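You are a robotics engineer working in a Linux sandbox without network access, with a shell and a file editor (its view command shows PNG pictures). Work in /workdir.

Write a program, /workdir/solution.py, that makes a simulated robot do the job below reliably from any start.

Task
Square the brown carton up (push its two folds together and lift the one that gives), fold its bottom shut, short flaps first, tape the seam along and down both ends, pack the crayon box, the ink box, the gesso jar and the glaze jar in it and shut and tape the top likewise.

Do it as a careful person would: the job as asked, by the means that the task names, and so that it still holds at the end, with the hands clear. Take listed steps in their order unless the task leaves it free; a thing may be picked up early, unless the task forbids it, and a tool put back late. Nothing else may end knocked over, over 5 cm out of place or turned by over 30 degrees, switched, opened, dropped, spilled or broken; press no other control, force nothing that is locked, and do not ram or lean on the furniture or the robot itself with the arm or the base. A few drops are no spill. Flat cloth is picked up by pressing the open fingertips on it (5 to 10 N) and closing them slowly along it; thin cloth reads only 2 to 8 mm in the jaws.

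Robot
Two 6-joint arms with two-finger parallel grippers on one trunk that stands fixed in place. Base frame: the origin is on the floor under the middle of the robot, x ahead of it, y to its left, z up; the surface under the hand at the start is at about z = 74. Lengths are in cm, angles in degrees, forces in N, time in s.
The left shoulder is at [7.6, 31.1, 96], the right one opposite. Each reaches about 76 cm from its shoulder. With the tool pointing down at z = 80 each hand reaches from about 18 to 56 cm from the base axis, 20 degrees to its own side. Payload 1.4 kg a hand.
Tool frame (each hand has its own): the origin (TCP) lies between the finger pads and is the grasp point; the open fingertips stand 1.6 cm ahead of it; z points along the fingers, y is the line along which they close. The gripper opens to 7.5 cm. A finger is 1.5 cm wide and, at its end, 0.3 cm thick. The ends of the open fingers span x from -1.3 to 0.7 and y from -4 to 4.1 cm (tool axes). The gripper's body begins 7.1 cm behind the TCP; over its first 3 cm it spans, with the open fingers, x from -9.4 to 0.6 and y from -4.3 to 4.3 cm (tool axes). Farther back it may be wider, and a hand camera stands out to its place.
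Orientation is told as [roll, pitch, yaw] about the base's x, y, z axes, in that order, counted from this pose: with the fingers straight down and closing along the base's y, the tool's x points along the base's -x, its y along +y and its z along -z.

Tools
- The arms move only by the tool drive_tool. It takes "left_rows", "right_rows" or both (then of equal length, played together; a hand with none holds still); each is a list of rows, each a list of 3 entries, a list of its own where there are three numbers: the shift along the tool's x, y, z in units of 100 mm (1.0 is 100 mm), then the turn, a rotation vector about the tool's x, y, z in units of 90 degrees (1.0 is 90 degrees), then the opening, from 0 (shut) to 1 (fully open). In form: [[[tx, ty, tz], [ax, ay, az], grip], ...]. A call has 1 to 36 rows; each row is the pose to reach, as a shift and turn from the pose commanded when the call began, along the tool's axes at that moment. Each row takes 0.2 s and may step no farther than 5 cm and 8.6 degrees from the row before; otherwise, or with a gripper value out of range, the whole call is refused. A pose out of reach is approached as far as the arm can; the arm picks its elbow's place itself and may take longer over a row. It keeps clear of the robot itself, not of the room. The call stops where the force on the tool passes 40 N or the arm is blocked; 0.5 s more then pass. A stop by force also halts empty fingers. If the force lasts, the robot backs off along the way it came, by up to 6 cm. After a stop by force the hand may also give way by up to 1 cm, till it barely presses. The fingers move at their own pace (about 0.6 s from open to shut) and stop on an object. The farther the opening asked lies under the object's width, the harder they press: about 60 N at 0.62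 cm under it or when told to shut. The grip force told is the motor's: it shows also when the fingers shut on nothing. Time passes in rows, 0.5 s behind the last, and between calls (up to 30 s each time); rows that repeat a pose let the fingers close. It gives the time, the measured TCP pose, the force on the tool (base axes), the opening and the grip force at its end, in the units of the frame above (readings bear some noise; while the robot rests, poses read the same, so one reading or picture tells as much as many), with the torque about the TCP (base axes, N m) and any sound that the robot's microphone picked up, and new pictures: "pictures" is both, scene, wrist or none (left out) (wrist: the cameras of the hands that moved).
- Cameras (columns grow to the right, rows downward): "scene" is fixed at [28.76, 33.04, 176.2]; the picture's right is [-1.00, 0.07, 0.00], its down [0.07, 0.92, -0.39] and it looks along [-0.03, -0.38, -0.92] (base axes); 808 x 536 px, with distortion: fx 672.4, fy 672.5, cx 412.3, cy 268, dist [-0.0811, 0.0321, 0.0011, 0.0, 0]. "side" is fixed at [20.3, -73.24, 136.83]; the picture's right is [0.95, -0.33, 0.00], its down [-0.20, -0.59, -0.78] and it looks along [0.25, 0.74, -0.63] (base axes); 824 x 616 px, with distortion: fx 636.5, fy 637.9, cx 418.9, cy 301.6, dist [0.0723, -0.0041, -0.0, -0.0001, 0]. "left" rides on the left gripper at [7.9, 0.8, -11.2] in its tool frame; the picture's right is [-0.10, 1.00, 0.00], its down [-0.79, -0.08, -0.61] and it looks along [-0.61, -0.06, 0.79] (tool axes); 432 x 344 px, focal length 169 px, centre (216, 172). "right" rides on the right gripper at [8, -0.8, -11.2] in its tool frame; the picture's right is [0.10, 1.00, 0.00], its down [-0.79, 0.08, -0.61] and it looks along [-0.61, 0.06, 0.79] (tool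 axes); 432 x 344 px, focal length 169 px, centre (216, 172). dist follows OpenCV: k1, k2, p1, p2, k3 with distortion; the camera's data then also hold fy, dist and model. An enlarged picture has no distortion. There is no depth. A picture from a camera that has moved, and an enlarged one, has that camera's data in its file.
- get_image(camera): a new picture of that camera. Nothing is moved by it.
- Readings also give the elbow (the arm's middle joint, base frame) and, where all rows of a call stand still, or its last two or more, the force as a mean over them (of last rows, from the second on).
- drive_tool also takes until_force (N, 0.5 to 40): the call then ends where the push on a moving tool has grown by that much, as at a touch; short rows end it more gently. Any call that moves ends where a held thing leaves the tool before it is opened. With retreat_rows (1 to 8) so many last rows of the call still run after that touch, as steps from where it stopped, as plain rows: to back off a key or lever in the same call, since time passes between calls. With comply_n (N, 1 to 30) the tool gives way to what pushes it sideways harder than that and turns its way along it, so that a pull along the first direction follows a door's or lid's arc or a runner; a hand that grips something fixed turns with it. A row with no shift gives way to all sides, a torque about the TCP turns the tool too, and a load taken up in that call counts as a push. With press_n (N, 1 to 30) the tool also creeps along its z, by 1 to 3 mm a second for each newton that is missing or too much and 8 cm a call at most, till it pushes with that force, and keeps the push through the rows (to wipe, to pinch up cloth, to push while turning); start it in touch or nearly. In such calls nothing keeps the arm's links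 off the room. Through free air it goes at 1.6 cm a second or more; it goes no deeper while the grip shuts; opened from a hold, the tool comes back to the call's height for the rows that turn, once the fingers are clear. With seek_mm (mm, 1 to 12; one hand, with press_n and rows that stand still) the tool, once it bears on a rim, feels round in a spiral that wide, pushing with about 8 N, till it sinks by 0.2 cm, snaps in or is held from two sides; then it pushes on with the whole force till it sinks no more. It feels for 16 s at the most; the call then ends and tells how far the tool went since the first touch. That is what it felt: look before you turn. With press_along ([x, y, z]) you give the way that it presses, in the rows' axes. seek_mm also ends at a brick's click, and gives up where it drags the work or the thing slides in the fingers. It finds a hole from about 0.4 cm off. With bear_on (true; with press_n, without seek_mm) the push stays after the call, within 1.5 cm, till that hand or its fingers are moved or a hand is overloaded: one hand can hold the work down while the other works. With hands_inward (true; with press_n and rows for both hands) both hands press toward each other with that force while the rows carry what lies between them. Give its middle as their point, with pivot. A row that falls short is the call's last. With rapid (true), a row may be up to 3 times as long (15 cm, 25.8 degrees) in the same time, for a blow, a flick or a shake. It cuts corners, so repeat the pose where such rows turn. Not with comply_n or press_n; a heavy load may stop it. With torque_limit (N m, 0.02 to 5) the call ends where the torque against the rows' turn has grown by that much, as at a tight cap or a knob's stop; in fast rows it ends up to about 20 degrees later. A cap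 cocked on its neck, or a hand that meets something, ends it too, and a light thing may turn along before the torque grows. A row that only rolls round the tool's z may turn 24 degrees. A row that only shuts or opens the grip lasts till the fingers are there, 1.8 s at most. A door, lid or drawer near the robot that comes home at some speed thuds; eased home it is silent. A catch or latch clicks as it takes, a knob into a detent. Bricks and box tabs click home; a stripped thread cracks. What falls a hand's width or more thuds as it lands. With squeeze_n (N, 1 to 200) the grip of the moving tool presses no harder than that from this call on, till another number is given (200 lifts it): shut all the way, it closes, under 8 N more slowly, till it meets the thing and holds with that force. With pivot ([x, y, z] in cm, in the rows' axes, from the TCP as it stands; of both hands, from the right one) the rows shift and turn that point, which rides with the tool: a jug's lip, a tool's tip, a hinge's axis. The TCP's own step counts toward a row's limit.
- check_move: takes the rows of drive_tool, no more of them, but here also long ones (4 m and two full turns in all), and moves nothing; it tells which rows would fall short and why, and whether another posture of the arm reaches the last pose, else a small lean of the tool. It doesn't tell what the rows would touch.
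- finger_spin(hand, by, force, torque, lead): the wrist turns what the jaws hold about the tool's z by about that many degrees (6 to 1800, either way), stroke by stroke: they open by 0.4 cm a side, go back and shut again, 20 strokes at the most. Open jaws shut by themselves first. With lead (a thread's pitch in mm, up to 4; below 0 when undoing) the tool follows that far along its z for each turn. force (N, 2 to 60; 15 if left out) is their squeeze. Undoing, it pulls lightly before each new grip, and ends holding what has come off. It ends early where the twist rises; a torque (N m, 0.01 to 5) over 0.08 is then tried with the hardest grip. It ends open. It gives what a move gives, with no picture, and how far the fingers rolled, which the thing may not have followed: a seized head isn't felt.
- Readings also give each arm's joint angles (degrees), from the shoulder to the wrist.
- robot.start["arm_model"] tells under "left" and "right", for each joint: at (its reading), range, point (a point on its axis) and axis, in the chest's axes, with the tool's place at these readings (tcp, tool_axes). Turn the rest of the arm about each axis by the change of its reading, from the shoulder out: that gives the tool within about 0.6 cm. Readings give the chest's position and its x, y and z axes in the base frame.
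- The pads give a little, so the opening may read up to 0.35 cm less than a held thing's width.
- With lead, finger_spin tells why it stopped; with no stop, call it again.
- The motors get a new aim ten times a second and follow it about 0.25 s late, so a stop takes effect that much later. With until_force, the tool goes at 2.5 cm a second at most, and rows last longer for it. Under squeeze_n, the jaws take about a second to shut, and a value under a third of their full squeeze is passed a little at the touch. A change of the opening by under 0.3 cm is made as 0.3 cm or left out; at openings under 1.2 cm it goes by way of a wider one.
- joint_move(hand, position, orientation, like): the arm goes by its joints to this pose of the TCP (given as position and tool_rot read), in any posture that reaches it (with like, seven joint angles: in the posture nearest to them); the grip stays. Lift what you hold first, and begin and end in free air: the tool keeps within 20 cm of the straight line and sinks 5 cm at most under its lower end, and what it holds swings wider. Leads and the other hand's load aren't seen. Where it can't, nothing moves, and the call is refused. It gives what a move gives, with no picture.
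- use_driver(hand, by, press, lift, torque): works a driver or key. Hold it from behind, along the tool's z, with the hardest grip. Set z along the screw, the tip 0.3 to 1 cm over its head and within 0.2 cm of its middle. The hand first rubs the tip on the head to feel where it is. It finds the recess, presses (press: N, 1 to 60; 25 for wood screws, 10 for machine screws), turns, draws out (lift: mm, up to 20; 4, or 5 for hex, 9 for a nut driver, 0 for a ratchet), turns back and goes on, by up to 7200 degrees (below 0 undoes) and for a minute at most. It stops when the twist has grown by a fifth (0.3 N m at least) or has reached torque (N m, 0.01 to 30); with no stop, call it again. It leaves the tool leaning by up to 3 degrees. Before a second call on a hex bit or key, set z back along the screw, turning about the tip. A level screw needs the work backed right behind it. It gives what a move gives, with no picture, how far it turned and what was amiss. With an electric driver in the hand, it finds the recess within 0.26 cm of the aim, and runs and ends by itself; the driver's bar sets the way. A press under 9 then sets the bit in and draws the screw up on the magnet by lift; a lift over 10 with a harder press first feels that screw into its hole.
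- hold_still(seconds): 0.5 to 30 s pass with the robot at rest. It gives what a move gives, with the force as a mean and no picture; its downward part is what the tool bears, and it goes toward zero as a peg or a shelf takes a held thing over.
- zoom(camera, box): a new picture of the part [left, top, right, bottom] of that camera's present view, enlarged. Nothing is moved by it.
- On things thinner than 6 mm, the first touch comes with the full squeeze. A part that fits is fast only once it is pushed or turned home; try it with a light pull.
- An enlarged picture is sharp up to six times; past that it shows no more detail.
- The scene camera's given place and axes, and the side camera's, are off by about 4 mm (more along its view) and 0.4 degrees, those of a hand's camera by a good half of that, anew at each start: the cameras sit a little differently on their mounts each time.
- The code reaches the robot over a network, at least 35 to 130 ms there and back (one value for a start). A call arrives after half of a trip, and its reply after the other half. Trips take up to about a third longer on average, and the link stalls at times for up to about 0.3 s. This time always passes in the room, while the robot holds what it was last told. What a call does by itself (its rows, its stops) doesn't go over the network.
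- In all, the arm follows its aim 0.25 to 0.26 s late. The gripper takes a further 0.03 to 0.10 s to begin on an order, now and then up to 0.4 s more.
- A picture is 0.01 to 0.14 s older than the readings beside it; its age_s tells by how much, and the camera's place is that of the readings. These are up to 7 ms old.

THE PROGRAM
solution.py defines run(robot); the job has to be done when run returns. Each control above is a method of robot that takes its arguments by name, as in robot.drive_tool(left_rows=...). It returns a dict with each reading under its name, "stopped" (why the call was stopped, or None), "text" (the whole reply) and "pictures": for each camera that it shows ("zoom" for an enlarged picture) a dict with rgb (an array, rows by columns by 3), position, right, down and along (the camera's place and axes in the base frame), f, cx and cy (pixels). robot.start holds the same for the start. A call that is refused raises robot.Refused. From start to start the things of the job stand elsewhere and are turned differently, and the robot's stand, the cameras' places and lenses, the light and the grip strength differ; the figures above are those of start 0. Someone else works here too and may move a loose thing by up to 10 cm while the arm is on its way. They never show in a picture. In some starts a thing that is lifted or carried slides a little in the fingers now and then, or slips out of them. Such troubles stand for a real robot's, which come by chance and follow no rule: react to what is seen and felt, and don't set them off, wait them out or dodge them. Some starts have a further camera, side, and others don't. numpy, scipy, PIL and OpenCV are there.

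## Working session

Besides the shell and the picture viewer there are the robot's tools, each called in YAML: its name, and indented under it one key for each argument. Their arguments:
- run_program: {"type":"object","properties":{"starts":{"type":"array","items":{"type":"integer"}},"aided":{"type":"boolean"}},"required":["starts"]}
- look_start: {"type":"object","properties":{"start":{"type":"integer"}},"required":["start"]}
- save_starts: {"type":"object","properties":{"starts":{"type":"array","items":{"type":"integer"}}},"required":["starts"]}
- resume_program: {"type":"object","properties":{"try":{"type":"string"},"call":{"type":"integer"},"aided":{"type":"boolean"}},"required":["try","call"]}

Start 0 reads:
time: 0.0
left_position: [25.37, 46.63, 100.66]
left_tool_rot: [0.6, 0.0, 0.1]
left_contact_force: [0.5, 0.3, -0.8]
left_torque: [-0.02, 0.03, -0.01]
left_grip_width: 7.5
left_grasp_force: 0.1
left_joint angles: [-34.8, 3.8, 0.0, 94.7, 81.2, 90.5, -34.7]
left_elbow: [9.08, 32.11, 122.31]
right_position: [31.6, -10.78, 95.38]
right_tool_rot: [0.3, 0.0, 0.1]
right_contact_force: [0.3, -0.4, 0.3]
right_torque: [-0.03, 0.0, 0.01]
right_grip_width: 7.5
right_grasp_force: 0.1
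right_joint angles: [32.6, 18.5, 0.0, 88.9, 72.4, 89.8, 32.4]
right_elbow: [14.7, -24.4, 121.0]
chest position: [-0.0, 0.0, 96.0]
chest axes: [[1.0, -0.0004, 0.0], [0.0004, 1.0, 0.0], [0.0, 0.0, 1.0]]
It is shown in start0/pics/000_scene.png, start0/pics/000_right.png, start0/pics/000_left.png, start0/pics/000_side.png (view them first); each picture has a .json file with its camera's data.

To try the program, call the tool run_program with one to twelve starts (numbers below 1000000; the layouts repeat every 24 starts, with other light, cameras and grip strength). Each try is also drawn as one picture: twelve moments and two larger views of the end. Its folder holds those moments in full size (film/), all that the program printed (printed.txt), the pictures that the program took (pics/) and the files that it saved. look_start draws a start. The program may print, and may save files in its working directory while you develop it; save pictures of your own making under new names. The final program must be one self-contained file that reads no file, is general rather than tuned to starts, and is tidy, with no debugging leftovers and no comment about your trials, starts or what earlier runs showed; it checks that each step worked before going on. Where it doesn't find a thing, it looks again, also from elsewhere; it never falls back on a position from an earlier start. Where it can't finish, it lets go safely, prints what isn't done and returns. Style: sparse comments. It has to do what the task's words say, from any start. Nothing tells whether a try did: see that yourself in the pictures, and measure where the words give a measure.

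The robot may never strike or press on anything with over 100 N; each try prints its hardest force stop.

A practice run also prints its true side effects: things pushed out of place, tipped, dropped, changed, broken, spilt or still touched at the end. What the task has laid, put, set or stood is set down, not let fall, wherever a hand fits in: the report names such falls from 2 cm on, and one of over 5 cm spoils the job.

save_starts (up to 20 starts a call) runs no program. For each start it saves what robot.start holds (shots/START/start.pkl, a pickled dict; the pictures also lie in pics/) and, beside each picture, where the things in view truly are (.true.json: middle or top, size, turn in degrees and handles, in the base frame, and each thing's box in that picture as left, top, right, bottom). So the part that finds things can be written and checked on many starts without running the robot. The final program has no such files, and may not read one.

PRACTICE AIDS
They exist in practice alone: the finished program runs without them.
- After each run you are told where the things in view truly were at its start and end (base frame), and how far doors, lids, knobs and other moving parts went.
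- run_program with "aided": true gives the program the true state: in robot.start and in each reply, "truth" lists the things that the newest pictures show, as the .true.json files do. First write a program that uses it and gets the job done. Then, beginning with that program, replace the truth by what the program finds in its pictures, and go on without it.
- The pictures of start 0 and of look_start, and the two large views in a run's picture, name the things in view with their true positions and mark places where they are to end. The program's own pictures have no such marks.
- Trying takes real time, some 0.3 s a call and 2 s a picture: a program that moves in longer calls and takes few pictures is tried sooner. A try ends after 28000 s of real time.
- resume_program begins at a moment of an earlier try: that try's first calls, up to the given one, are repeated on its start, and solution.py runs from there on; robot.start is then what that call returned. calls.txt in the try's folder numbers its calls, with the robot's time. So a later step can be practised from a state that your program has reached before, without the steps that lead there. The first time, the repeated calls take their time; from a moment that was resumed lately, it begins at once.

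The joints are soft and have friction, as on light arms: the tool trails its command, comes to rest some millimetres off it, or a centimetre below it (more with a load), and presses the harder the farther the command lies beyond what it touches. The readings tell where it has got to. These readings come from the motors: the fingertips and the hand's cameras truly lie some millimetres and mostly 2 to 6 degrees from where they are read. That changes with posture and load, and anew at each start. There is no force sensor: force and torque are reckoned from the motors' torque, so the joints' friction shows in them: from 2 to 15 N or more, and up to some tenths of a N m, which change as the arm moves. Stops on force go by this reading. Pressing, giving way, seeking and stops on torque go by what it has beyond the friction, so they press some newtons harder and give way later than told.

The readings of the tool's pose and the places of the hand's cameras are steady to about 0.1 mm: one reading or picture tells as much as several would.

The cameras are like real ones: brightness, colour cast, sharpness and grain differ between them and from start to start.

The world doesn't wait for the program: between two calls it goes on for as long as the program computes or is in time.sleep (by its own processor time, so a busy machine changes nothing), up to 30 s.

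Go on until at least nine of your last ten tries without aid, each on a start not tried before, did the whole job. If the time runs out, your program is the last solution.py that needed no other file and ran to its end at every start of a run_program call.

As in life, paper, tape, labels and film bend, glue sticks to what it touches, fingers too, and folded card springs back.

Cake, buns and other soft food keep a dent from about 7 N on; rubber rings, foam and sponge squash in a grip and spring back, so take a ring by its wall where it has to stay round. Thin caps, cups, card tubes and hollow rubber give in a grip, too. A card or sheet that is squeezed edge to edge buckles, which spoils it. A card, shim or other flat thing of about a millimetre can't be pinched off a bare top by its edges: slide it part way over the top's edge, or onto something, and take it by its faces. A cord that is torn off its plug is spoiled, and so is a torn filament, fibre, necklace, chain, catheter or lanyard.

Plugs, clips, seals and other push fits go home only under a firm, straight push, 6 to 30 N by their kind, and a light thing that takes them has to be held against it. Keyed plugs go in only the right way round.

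```bash
cd /workdir; ls -laR . | head -60; nproc; free -g; python3 -c "import numpy, scipy, cv2, PIL; print(numpy.__version__, scipy.__version__, cv2.__version__, PIL.__version__)"; python3 --version
```

```text
.:
total 16
drwxr-xr-x  4 agent agent 4096 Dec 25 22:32 .
drwxr-xr-x 22 root  root  4096 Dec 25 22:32 ..
drwxr-xr-x  2 agent agent 4096 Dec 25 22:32 pics
drwxr-xr-x  3 agent agent 4096 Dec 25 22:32 start0

./pics:
total 8
drwxr-xr-x 2 agent agent 4096 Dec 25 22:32 .
drwxr-xr-x 4 agent agent 4096 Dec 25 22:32 ..

./start0:
total 12
drwxr-xr-x 3 agent agent 4096 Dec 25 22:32 .
drwxr-xr-x 4 agent agent 4096 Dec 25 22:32 ..
drwxr-xr-x 2 agent agent 4096 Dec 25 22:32 pics

./start0/pics:
total 1812
drwxr-xr-x 2 agent agent   4096 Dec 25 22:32 .
drwxr-xr-x 3 agent agent   4096 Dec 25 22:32 ..
-rw-r--r-- 1 agent agent    196 Jan  1  1970 000_left.json
-rw-r--r-- 1 agent agent 269184 Jan  1  1970 000_left.png
-rw-r--r-- 1 agent agent    197 Jan  1  1970 000_right.json
-rw-r--r-- 1 agent agent 253430 Jan  1  1970 000_right.png
-rw-r--r-- 1 agent agent    269 Jan  1  1970 000_scene.json
-rw-r--r-- 1 agent agent 648031 Jan  1  1970 000_scene.png
-rw-r--r-- 1 agent agent    273 Jan  1  1970 000_side.json
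-rw-r--r-- 1 agent agent 651594 Jan  1  1970 000_side.png
2
               total        used        free      shared  buff/cache   available
Mem:               3           0           3           0           0           3
Swap:              0           0           0
2.3.5 1.16.1 4.12.0 12.3.0
Python 3.13.15
```

View /workdir/start0/pics/000_scene.png

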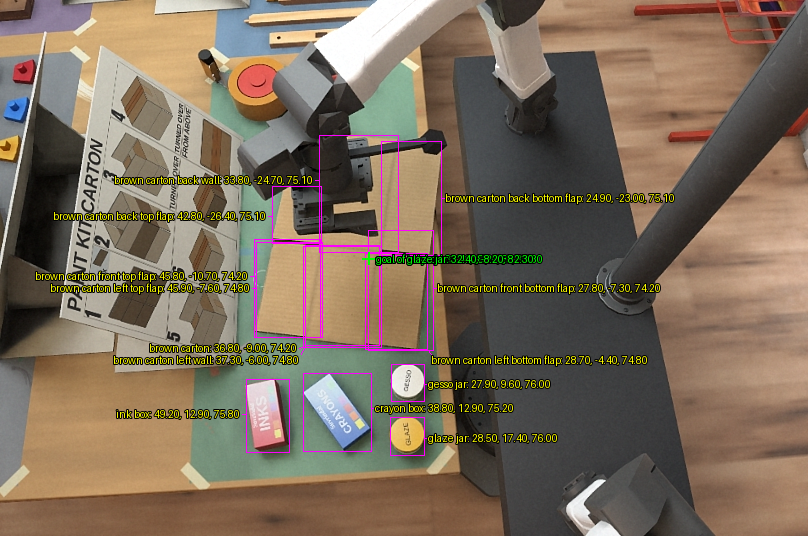

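View /workdir/start0/pics/000_side.png

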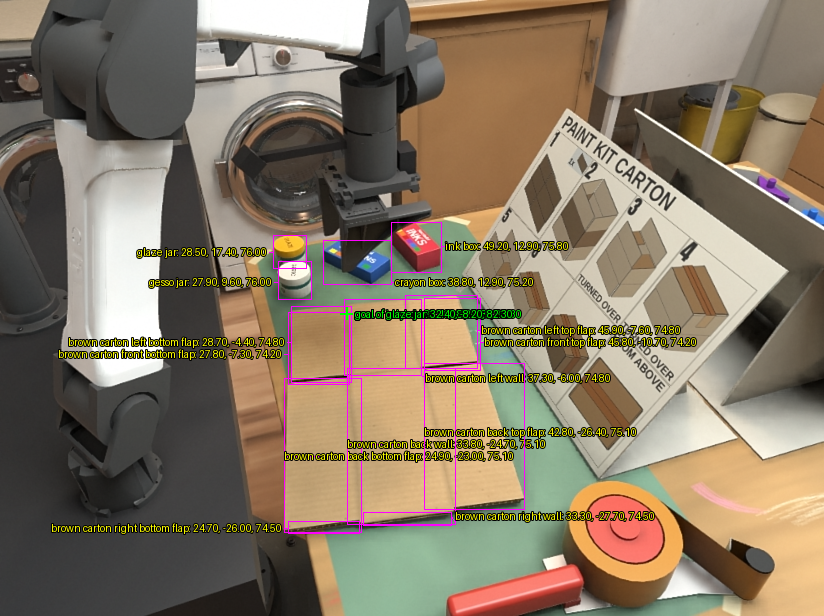

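View /workdir/start0/pics/000_left.png

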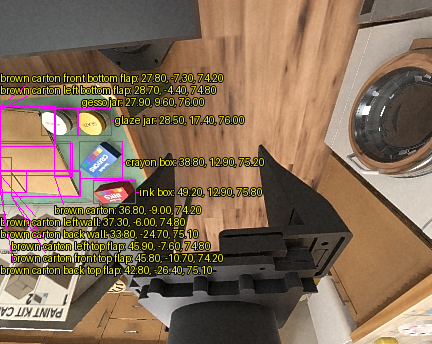

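View /workdir/start0/pics/000_right.png

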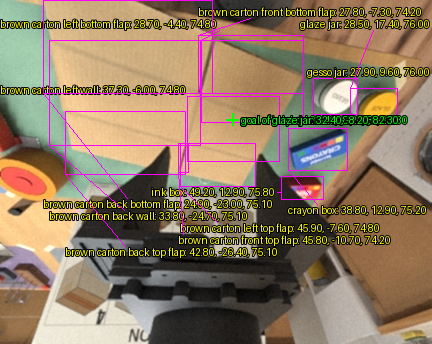

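save_starts:
  starts: [0,1,2,3,4,5,6,7,8,9,10,11]

```text
shots/0: start.pkl, pics/000_scene.true.json, pics/000_right.true.json, pics/000_left.true.json, pics/000_side.true.json
shots/1: start.pkl, pics/000_scene.true.json, pics/000_right.true.json, pics/000_left.true.json, pics/000_side.true.json
shots/2: start.pkl, pics/000_scene.true.json, pics/000_right.true.json, pics/000_left.true.json, pics/000_side.true.json
shots/3: start.pkl, pics/000_scene.true.json, pics/000_right.true.json, pics/000_left.true.json, pics/000_side.true.json
shots/4: start.pkl, pics/000_scene.true.json, pics/000_right.true.json, pics/000_left.true.json, pics/000_side.true.json
shots/5: start.pkl, pics/000_scene.true.json, pics/000_right.true.json, pics/000_left.true.json, pics/000_side.true.json
shots/6: start.pkl, pics/000_scene.true.json, pics/000_right.true.json, pics/000_left.true.json, pics/000_side.true.json
shots/7: start.pkl, pics/000_scene.true.json, pics/000_right.true.json, pics/000_left.true.json, pics/000_side.true.json
shots/8: start.pkl, pics/000_scene.true.json, pics/000_right.true.json, pics/000_left.true.json, pics/000_side.true.json
shots/9: start.pkl, pics/000_scene.true.json, pics/000_right.true.json, pics/000_left.true.json, pics/000_side.true.json
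shots/10: start.pkl, pics/000_scene.true.json, pics/000_right.true.json, pics/000_left.true.json, pics/000_side.true.json
shots/11: start.pkl, pics/000_scene.true.json, pics/000_right.true.json, pics/000_left.true.json, pics/000_side.true.json
```

```bash
cd /workdir; cat start0/pics/*.json; ls -R shots | head -40
```

```text
{"position": [17.43, 47.31, 111.93], "right": [0.0951, 0.9954, 0.0112], "down": [0.7862, -0.082, 0.6124], "along": [0.6106, -0.0494, -0.7904], "f": 169.3, "cx": 216.0, "cy": 172.0, "age_s": 0.033}{"position": [23.74, -11.61, 106.73], "right": [-0.1003, 0.9949, 0.0055], "down": [0.7856, 0.0758, 0.6141], "along": [0.6106, 0.0659, -0.7892], "f": 169.3, "cx": 216.0, "cy": 172.0, "age_s": 0.038}{"position": [28.76, 33.04, 176.2], "right": [-0.9973, 0.073, 0.0], "down": [0.0673, 0.9201, -0.3858], "along": [-0.0282, -0.3848, -0.9226], "f": 672.4, "cx": 412.3, "cy": 268.0, "fy": 672.5, "dist": [-0.0811, 0.0321, 0.0011, 0.0, 0], "model": "radial", "age_s": 0.086}{"position": [20.3, -73.24, 136.83], "right": [0.9456, -0.3253, 0.0], "down": [-0.2039, -0.5926, -0.7792], "along": [0.2535, 0.7369, -0.6267], "f": 636.5, "cx": 418.9, "cy": 301.6, "fy": 637.9, "dist": [0.0723, -0.0041, -0.0, -0.0001, 0], "model": "radial", "age_s": 0.098}shots:
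0
1
10
11
2
3
4
5
6
7
8
9

shots/0:
pics
start.pkl

shots/0/pics:
000_left.json
000_left.png
000_left.true.json
000_right.json
000_right.png
000_right.true.json
000_scene.json
000_scene.png
000_scene.true.json
000_side.json
000_side.png
000_side.true.json

shots/1:
pics
start.pkl

shots/1/pics:
000_left.json
000_left.png
000_left.true.json
```

save_starts:
  starts: [12,13,14,15,16,17,18,19,20,21,22,23]

```text
shots/12: start.pkl, pics/000_scene.true.json, pics/000_right.true.json, pics/000_left.true.json, pics/000_side.true.json
shots/13: start.pkl, pics/000_scene.true.json, pics/000_right.true.json, pics/000_left.true.json, pics/000_side.true.json
shots/14: start.pkl, pics/000_scene.true.json, pics/000_right.true.json, pics/000_left.true.json, pics/000_side.true.json
shots/15: start.pkl, pics/000_scene.true.json, pics/000_right.true.json, pics/000_left.true.json, pics/000_side.true.json
shots/16: start.pkl, pics/000_scene.true.json, pics/000_right.true.json, pics/000_left.true.json, pics/000_side.true.json
shots/17: start.pkl, pics/000_scene.true.json, pics/000_right.true.json, pics/000_left.true.json, pics/000_side.true.json
shots/18: start.pkl, pics/000_scene.true.json, pics/000_right.true.json, pics/000_left.true.json, pics/000_side.true.json
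shots/19: start.pkl, pics/000_scene.true.json, pics/000_right.true.json, pics/000_left.true.json, pics/000_side.true.json
shots/20: start.pkl, pics/000_scene.true.json, pics/000_right.true.json, pics/000_left.true.json, pics/000_side.true.json
shots/21: start.pkl, pics/000_scene.true.json, pics/000_right.true.json, pics/000_left.true.json, pics/000_side.true.json
shots/22: start.pkl, pics/000_scene.true.json, pics/000_right.true.json, pics/000_left.true.json, pics/000_side.true.json
shots/23: start.pkl, pics/000_scene.true.json, pics/000_right.true.json, pics/000_left.true.json, pics/000_side.true.json
```

```bash
cd /workdir; cat shots/0/pics/000_scene.true.json; echo; cat shots/0/pics/000_side.true.json; python3 -c "
import pickle
s=pickle.load(open('shots/0/start.pkl','rb'))
for k,v in s.items():
    if k=='pictures':
        for c,p in v.items(): print(c,{a:(b if a!='rgb' else b.shape) for a,b in p.items()})
    else: print(k,repr(v))
"
```

```text
{"time_s": 0.0, "things": [{"name": "brown carton", "centre": [36.8, -9.0, 74.2], "size": [22.0, 10.1, 0.4], "yaw": -101.0, "tilt": 0, "foot_top_z": [74.0, 74.3], "box": [303, 246, 381, 347]}, {"name": "crayon box", "centre": [38.8, 12.9, 75.2], "size": [10.5, 5.0, 2.4], "yaw": -56.0, "tilt": 0, "foot_top_z": [74.0, 76.4], "box": [303, 373, 371, 451]}, {"name": "brown carton inside", "top": [32.4, -8.2, 82.3], "size": [20.8, 14.8], "yaw": -101.0}, {"name": "ink box", "centre": [49.2, 12.9, 75.8], "size": [9.5, 4.5, 3.6], "yaw": -81.0, "tilt": 0, "foot_top_z": [74.0, 77.6], "box": [246, 379, 289, 452]}, {"name": "gesso jar", "centre": [27.9, 9.6, 76.0], "size": [5.0, 5.0, 4.0], "yaw": -103.0, "tilt": 0, "foot_top_z": [74.0, 78.0], "box": [391, 364, 424, 401]}, {"name": "glaze jar", "centre": [28.5, 17.4, 76.0], "size": [5.0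, 5.0, 4.0], "yaw": -85.0, "tilt": 0, "foot_top_z": [74.0, 78.0], "box": [390, 417, 424, 455]}, {"name": "brown carton left bottom flap", "centre": [28.7, -4.4, 74.8], "handles": [[25.1, -6.3, 74.9]], "moves": "turns", "axis": [-0.18, -0.98, 0.03], "pivot": [32.7, -5.2, 74.8], "now": 0.0, "shut_open": [90.0, 0.0], "box": [365, 253, 427, 349]}, {"name": "brown carton front bottom flap", "centre": [27.8, -7.3, 74.2], "handles": [[25.3, -3.2, 74.2]], "moves": "turns", "axis": [0.18, 0.98, 0.0], "pivot": [31.8, -8.0, 74.2], "now": 0.0, "shut_open": [90.0, 0.0], "box": [368, 230, 433, 350]}, {"name": "brown carton left wall", "centre": [37.3, -6.0, 74.8], "moves": "turns", "axis": [-0.98, 0.18, 0.0], "pivot": [35.9, -13.9, 74.9], "now": 2.0, "shut_open": [90.0, 0.0], "box": [305, 245, 379, 345]}, {"name": "brown carton back bottom flap", "centre": [24.9, -23.0, 75.1], "handles": [[21.0, -25.9, 75.1]], "moves": "turns", "axis": [-0.18, -0.98, 0.0], "pivot": [28.9, -23.8, 75.1], "now": 0.0, "shut_open": [90.0, 0.0], "box": [381, 141, 441, 255]}, {"name": "brown carton back wall", "centre": [33.8, -24.7, 75.1], "moves": "turns", "axis": [-0.98, 0.18, 0.0], "pivot": [31.8, -35.5, 74.9], "now": 178.0, "shut_open": [90.0, 0.0], "box": [319, 135, 398, 252]}, {"name": "brown carton left top flap", "centre": [45.9, -7.6, 74.8], "handles": [[49.1, -8.2, 74.8]], "moves": "turns", "axis": [0.18, 0.98, -0.03], "pivot": [41.9, -6.9, 74.8], "now": 0.0, "shut_open": [90.0, 0.0], "box": [256, 242, 322, 337]}, {"name": "brown carton front top flap", "centre": [45.8, -10.7, 74.2], "handles": [[48.9, -11.3, 74.2]], "moves": "turns", "axis": [-0.18, -0.98, 0.0], "pivot": [41.8, -9.9, 74.2], "now": 0.0, "shut_open": [90.0, 0.0], "box": [254, 239, 320, 337]}, {"name": "brown carton right bottom flap",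 "centre": [24.7, -26.0, 74.5], "handles": [[22.0, -22.9, 74.4]], "moves": "turns", "axis": [0.18, 0.98, -0.03], "pivot": [28.7, -26.8, 74.5], "now": -0.0, "shut_open": [90.0, 0.0]}, {"name": "brown carton right wall", "centre": [33.3, -27.7, 74.5], "moves": "turns", "axis": [-0.98, 0.18, 0.0], "pivot": [34.8, -19.8, 74.3], "now": 2.0, "shut_open": [90.0, 0.0]}, {"name": "brown carton back top flap", "centre": [42.8, -26.4, 75.1], "handles": [[46.0, -27.0, 75.1]], "moves": "turns", "axis": [0.18, 0.98, 0.0], "pivot": [38.8, -25.6, 75.1], "now": 0.0, "shut_open": [90.0, 0.0], "box": [272, 186, 321, 243]}]}
{"time_s": 0.0, "things": [{"name": "brown carton", "centre": [36.8, -9.0, 74.2], "size": [22.0, 10.1, 0.4], "yaw": -101.0, "tilt": 0, "foot_top_z": [74.0, 74.3]}, {"name": "crayon box", "centre": [38.8, 12.9, 75.2], "size": [10.5, 5.0, 2.4], "yaw": -56.0, "tilt": 0, "foot_top_z": [74.0, 76.4], "box": [323, 240, 391, 284]}, {"name": "brown carton inside", "top": [32.4, -8.2, 82.3], "size": [20.8, 14.8], "yaw": -101.0}, {"name": "ink box", "centre": [49.2, 12.9, 75.8], "size": [9.5, 4.5, 3.6], "yaw": -81.0, "tilt": 0, "foot_top_z": [74.0, 77.6], "box": [391, 222, 441, 272]}, {"name": "gesso jar", "centre": [27.9, 9.6, 76.0], "size": [5.0, 5.0, 4.0], "yaw": -103.0, "tilt": 0, "foot_top_z": [74.0, 78.0], "box": [278, 261, 311, 299]}, {"name": "glaze jar", "centre": [28.5, 17.4, 76.0], "size": [5.0, 5.0, 4.0], "yaw": -85.0, "tilt": 0, "foot_top_z": [74.0, 78.0], "box": [273, 235, 306, 268]}, {"name": "brown carton left bottom flap", "centre": [28.7, -4.4, 74.8], "handles": [[25.1, -6.3, 74.9]], "moves": "turns", "axis": [-0.18, -0.98, 0.03], "pivot": [32.7, -5.2, 74.8], "now": 0.0, "shut_open": [90.0, 0.0], "box": [291, 306, 351, 382]}, {"name": "brown carton front bottom flap",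 "centre": [27.8, -7.3, 74.2], "handles": [[25.3, -3.2, 74.2]], "moves": "turns", "axis": [0.18, 0.98, 0.0], "pivot": [31.8, -8.0, 74.2], "now": 0.0, "shut_open": [90.0, 0.0], "box": [288, 312, 349, 384]}, {"name": "brown carton left wall", "centre": [37.3, -6.0, 74.8], "moves": "turns", "axis": [-0.98, 0.18, 0.0], "pivot": [35.9, -13.9, 74.9], "now": 2.0, "shut_open": [90.0, 0.0], "box": [344, 299, 421, 375]}, {"name": "brown carton back bottom flap", "centre": [24.9, -23.0, 75.1], "handles": [[21.0, -25.9, 75.1]], "moves": "turns", "axis": [-0.18, -0.98, 0.0], "pivot": [28.9, -23.8, 75.1], "now": 0.0, "shut_open": [90.0, 0.0], "box": [284, 378, 361, 532]}, {"name": "brown carton back wall", "centre": [33.8, -24.7, 75.1], "moves": "turns", "axis": [-0.98, 0.18, 0.0], "pivot": [31.8, -35.5, 74.9], "now": 178.0, "shut_open": [90.0, 0.0], "box": [347, 368, 455, 524]}, {"name": "brown carton left top flap", "centre": [45.9, -7.6, 74.8], "handles": [[49.1, -8.2, 74.8]], "moves": "turns", "axis": [0.18, 0.98, -0.03], "pivot": [41.9, -6.9, 74.8], "now": 0.0, "shut_open": [90.0, 0.0], "box": [405, 295, 477, 368]}, {"name": "brown carton front top flap", "centre": [45.8, -10.7, 74.2], "handles": [[48.9, -11.3, 74.2]], "moves": "turns", "axis": [-0.18, -0.98, 0.0], "pivot": [41.8, -9.9, 74.2], "now": 0.0, "shut_open": [90.0, 0.0], "box": [424, 298, 480, 370]}, {"name": "brown carton right bottom flap", "centre": [24.7, -26.0, 74.5], "handles": [[22.0, -22.9, 74.4]], "moves": "turns", "axis": [0.18, 0.98, -0.03], "pivot": [28.7, -26.8, 74.5], "now": -0.0, "shut_open": [90.0, 0.0], "box": [288, 521, 359, 533]}, {"name": "brown carton right wall", "centre": [33.3, -27.7, 74.5], "moves": "turns", "axis": [-0.98, 0.18, 0.0], "pivot": [34.8, -19.8, 74.3], "now": 2.0, "shut_open": [90.0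, 0.0], "box": [363, 512, 451, 525]}, {"name": "brown carton back top flap", "centre": [42.8, -26.4, 75.1], "handles": [[46.0, -27.0, 75.1]], "moves": "turns", "axis": [0.18, 0.98, 0.0], "pivot": [38.8, -25.6, 75.1], "now": 0.0, "shut_open": [90.0, 0.0], "box": [424, 363, 524, 509]}]}stopped None
text 'time: 0.0\nleft_position: [25.37, 46.63, 100.66]\nleft_tool_rot: [0.6, 0.0, 0.1]\nleft_contact_force: [0.5, 0.3, -0.8]\nleft_torque: [-0.02, 0.03, -0.01]\nleft_grip_width: 7.5\nleft_grasp_force: 0.1\nleft_joint angles: [-34.8, 3.8, 0.0, 94.7, 81.2, 90.5, -34.7]\nleft_elbow: [9.08, 32.11, 122.31]\nright_position: [31.6, -10.78, 95.38]\nright_tool_rot: [0.3, 0.0, 0.1]\nright_contact_force: [0.3, -0.4, 0.3]\nright_torque: [-0.03, 0.0, 0.01]\nright_grip_width: 7.5\nright_grasp_force: 0.1\nright_joint angles: [32.6, 18.5, 0.0, 88.9, 72.4, 89.8, 32.4]\nright_elbow: [14.7, -24.4, 121.0]\nchest position: [-0.0, 0.0, 96.0]\nchest axes: [[1.0, -0.0004, 0.0], [0.0004, 1.0, 0.0], [0.0, 0.0, 1.0]]'
time 0.0
left_position [25.37, 46.63, 100.66]
left_tool_rot [0.6, 0.0, 0.1]
left_contact_force [0.5, 0.3, -0.8]
left_torque [-0.02, 0.03, -0.01]
left_grip_width 7.5
left_grasp_force 0.1
left_joint angles [-34.8, 3.8, 0.0, 94.7, 81.2, 90.5, -34.7]
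left_elbow [9.08, 32.11, 122.31]
right_position [31.6, -10.78, 95.38]
right_tool_rot [0.3, 0.0, 0.1]
right_contact_force [0.3, -0.4, 0.3]
right_torque [-0.03, 0.0, 0.01]
right_grip_width 7.5
right_grasp_force 0.1
right_joint angles [32.6, 18.5, 0.0, 88.9, 72.4, 89.8, 32.4]
right_elbow [14.7, -24.4, 121.0]
chest position [-0.0, 0.0, 96.0]
chest axes [[1.0, -0.0004, 0.0], [0.0004, 1.0, 0.0], [0.0, 0.0, 1.0]]
scene {'position': array([ 28.76,  33.04, 176.2 ]), 'right': array([-0.9973,  0.073 ,  0.    ]), 'down': array([ 0.0673,  0.9201, -0.3858]), 'along': array([-0.0282, -0.3848, -0.9226]), 'f': 672.4, 'cx': 412.3, 'cy': 268.0, 'fy': 672.5, 'dist': array([-0.0811,  0.0321,  0.0011,  0.    ,  0.    ]), 'model': 'radial', 'age_s': 0.086, 'rgb': (536, 808, 3)}
right {'position': array([ 23.74, -11.61, 106.73]), 'right': array([-0.1003,  0.9949,  0.0055]), 'down': array([0.7856, 0.0758, 0.6141]), 'along': array([ 0.6106,  0.0659, -0.7892]), 'f': 169.3, 'cx': 216.0, 'cy': 172.0, 'age_s': 0.038, 'rgb': (344, 432, 3)}
left {'position': array([ 17.43,  47.31, 111.93]), 'right': array([0.0951, 0.9954, 0.0112]), 'down': array([ 0.7862, -0.082 ,  0.6124]), 'along': array([ 0.6106, -0.0494, -0.7904]), 'f': 169.3, 'cx': 216.0, 'cy': 172.0, 'age_s': 0.033, 'rgb': (344, 432, 3)}
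side {'position': array([ 20.3 , -73.24, 136.83]), 'right': array([ 0.9456, -0.3253,  0.    ]), 'down': array([-0.2039, -0.5926, -0.7792]), 'along': array([ 0.2535,  0.7369, -0.6267]), 'f': 636.5, 'cx': 418.9, 'cy': 301.6, 'fy': 637.9, 'dist': array([ 0.0723, -0.0041, -0.    , -0.0001,  0.    ]), 'model': 'radial', 'age_s': 0.098, 'rgb': (616, 824, 3)}
arm_model {'left': {'at': [-34.75, 3.77, 0.0, 94.65, 81.24, 90.48, -34.67], 'range': [[-148.0, 173.0], [-88.0, 118.0], [0.0, 0.0], [2.0, 175.0], [-88.0, 88.0], [2.0, 178.0], [-118.0, 118.0]], 'point': [[6.0, 30.0, -4.09], [7.64, 31.14, 0.0], [7.64, 31.14, 0.0], [9.07, 32.13, 26.34], [29.7, 46.44, 28.69], [32.98, 48.72, 21.32], [29.74, 46.51, 17.76]], 'axis': [[0.0, 0.0, -1.0], [-0.5701, 0.8216, 0.0], [0.0, 0.0, 0.0], [-0.5701, 0.8216, 0.0], [-0.5701, 0.8216, 0.0], [0.8216, 0.57, 0.006], [-0.0002, -0.0103, 0.9999]], 'slides': [False, False, False, False, False, False, False], 'tcp': [25.34, 46.63, 4.66], 'tool_axes': [[-1.0, -0.0016, -0.0002], [-0.0016, 0.9999, 0.0103], [0.0002, 0.0103, -0.9999]]}, 'right': {'at': [32.57, 18.54, 0.0, 88.88, 72.4, 89.76, 32.43], 'range': [[-148.0, 173.0], [-88.0, 118.0], [0.0, 0.0], [2.0, 175.0], [-88.0, 88.0], [2.0, 178.0], [-118.0, 118.0]], 'point': [[6.0, -30.0, -4.09], [7.68, -28.92, 0.0], [7.68, -28.92, 0.0], [14.76, -24.4, 25.03], [35.97, -10.85, 23.42], [39.32, -8.72, 16.03], [35.99, -10.83, 12.49]], 'axis': [[0.0, 0.0, 1.0], [-0.5383, 0.8428, 0.0], [0.0, 0.0, 0.0], [-0.5383, 0.8428, 0.0], [-0.5383, 0.8428, 0.0], [-0.8428, -0.5383, -0.0032], [0.0004, 0.0052, -1.0]], 'slides': [False, False, False, False, False, False, False], 'tcp': [31.6, -10.77, -0.61], 'tool_axes': [[-1.0, -0.0024, -0.0004], [-0.0024, 1.0, 0.0052], [0.0004, 0.0052, -1.0]]}}
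```

View /workdir/shots/0/pics/000_side.png

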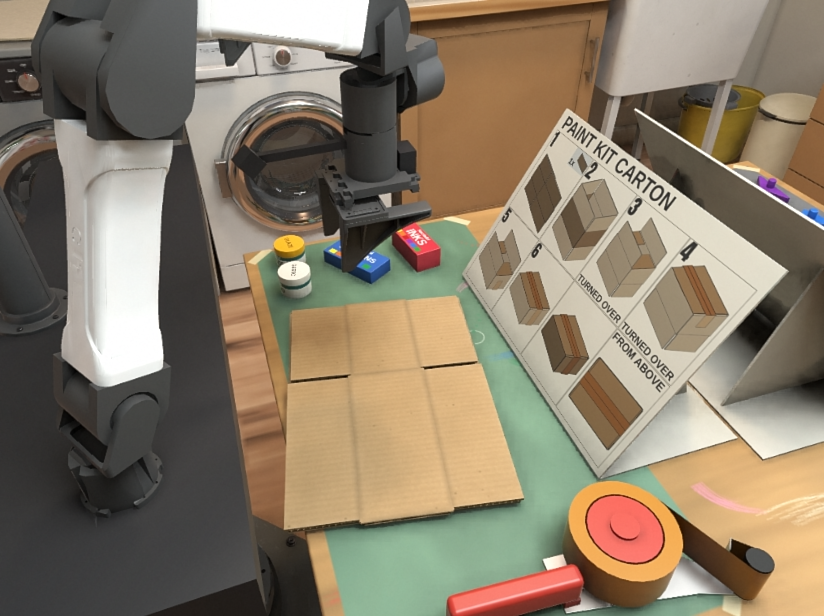

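```bash
cd /workdir; mkdir -p tmp; cat > tmp/mont.py <<'E'
import sys
from PIL import Image, ImageDraw
def mont(files, out, cols=3, w=640, labels=None):
    ims=[Image.open(f).convert('RGB') if isinstance(f,str) else f for f in files]
    h=max(int(im.height*w/im.width) for im in ims)
    rows=(len(ims)+cols-1)//cols
    M=Image.new('RGB',(cols*w,rows*h))
    for i,im in enumerate(ims):
        im=im.resize((w,int(im.height*w/im.width)),Image.LANCZOS)
        d=ImageDraw.Draw(im); d.rectangle([0,0,150,12],fill=(0,0,0)); d.text((2,0),labels[i] if labels else str(i),fill=(255,255,0))
        M.paste(im,((i%cols)*w,(i//cols)*h))
    M.save(out)
if __name__=='__main__':
    out=sys.argv[1]; cols=int(sys.argv[2]); w=int(sys.argv[3]); fs=sys.argv[4:]
    mont(fs,out,cols,w,[f[-24:] for f in fs])
E
python3 tmp/mont.py tmp/m1.png 3 640 $(for i in 0 1 2 3 4 5 6 7 8 9 10 11; do echo shots/$i/pics/000_scene.png; done)
python3 tmp/mont.py tmp/m2.png 3 640 $(for i in 12 13 14 15 16 17 18 19 20 21 22 23; do echo shots/$i/pics/000_scene.png; done)
python3 tmp/mont.py tmp/m3.png 3 640 $(for i in 0 1 2 3 4 5 6 7 8 9 10 11; do echo shots/$i/pics/000_side.png; done)
```

```text
(no output)
```

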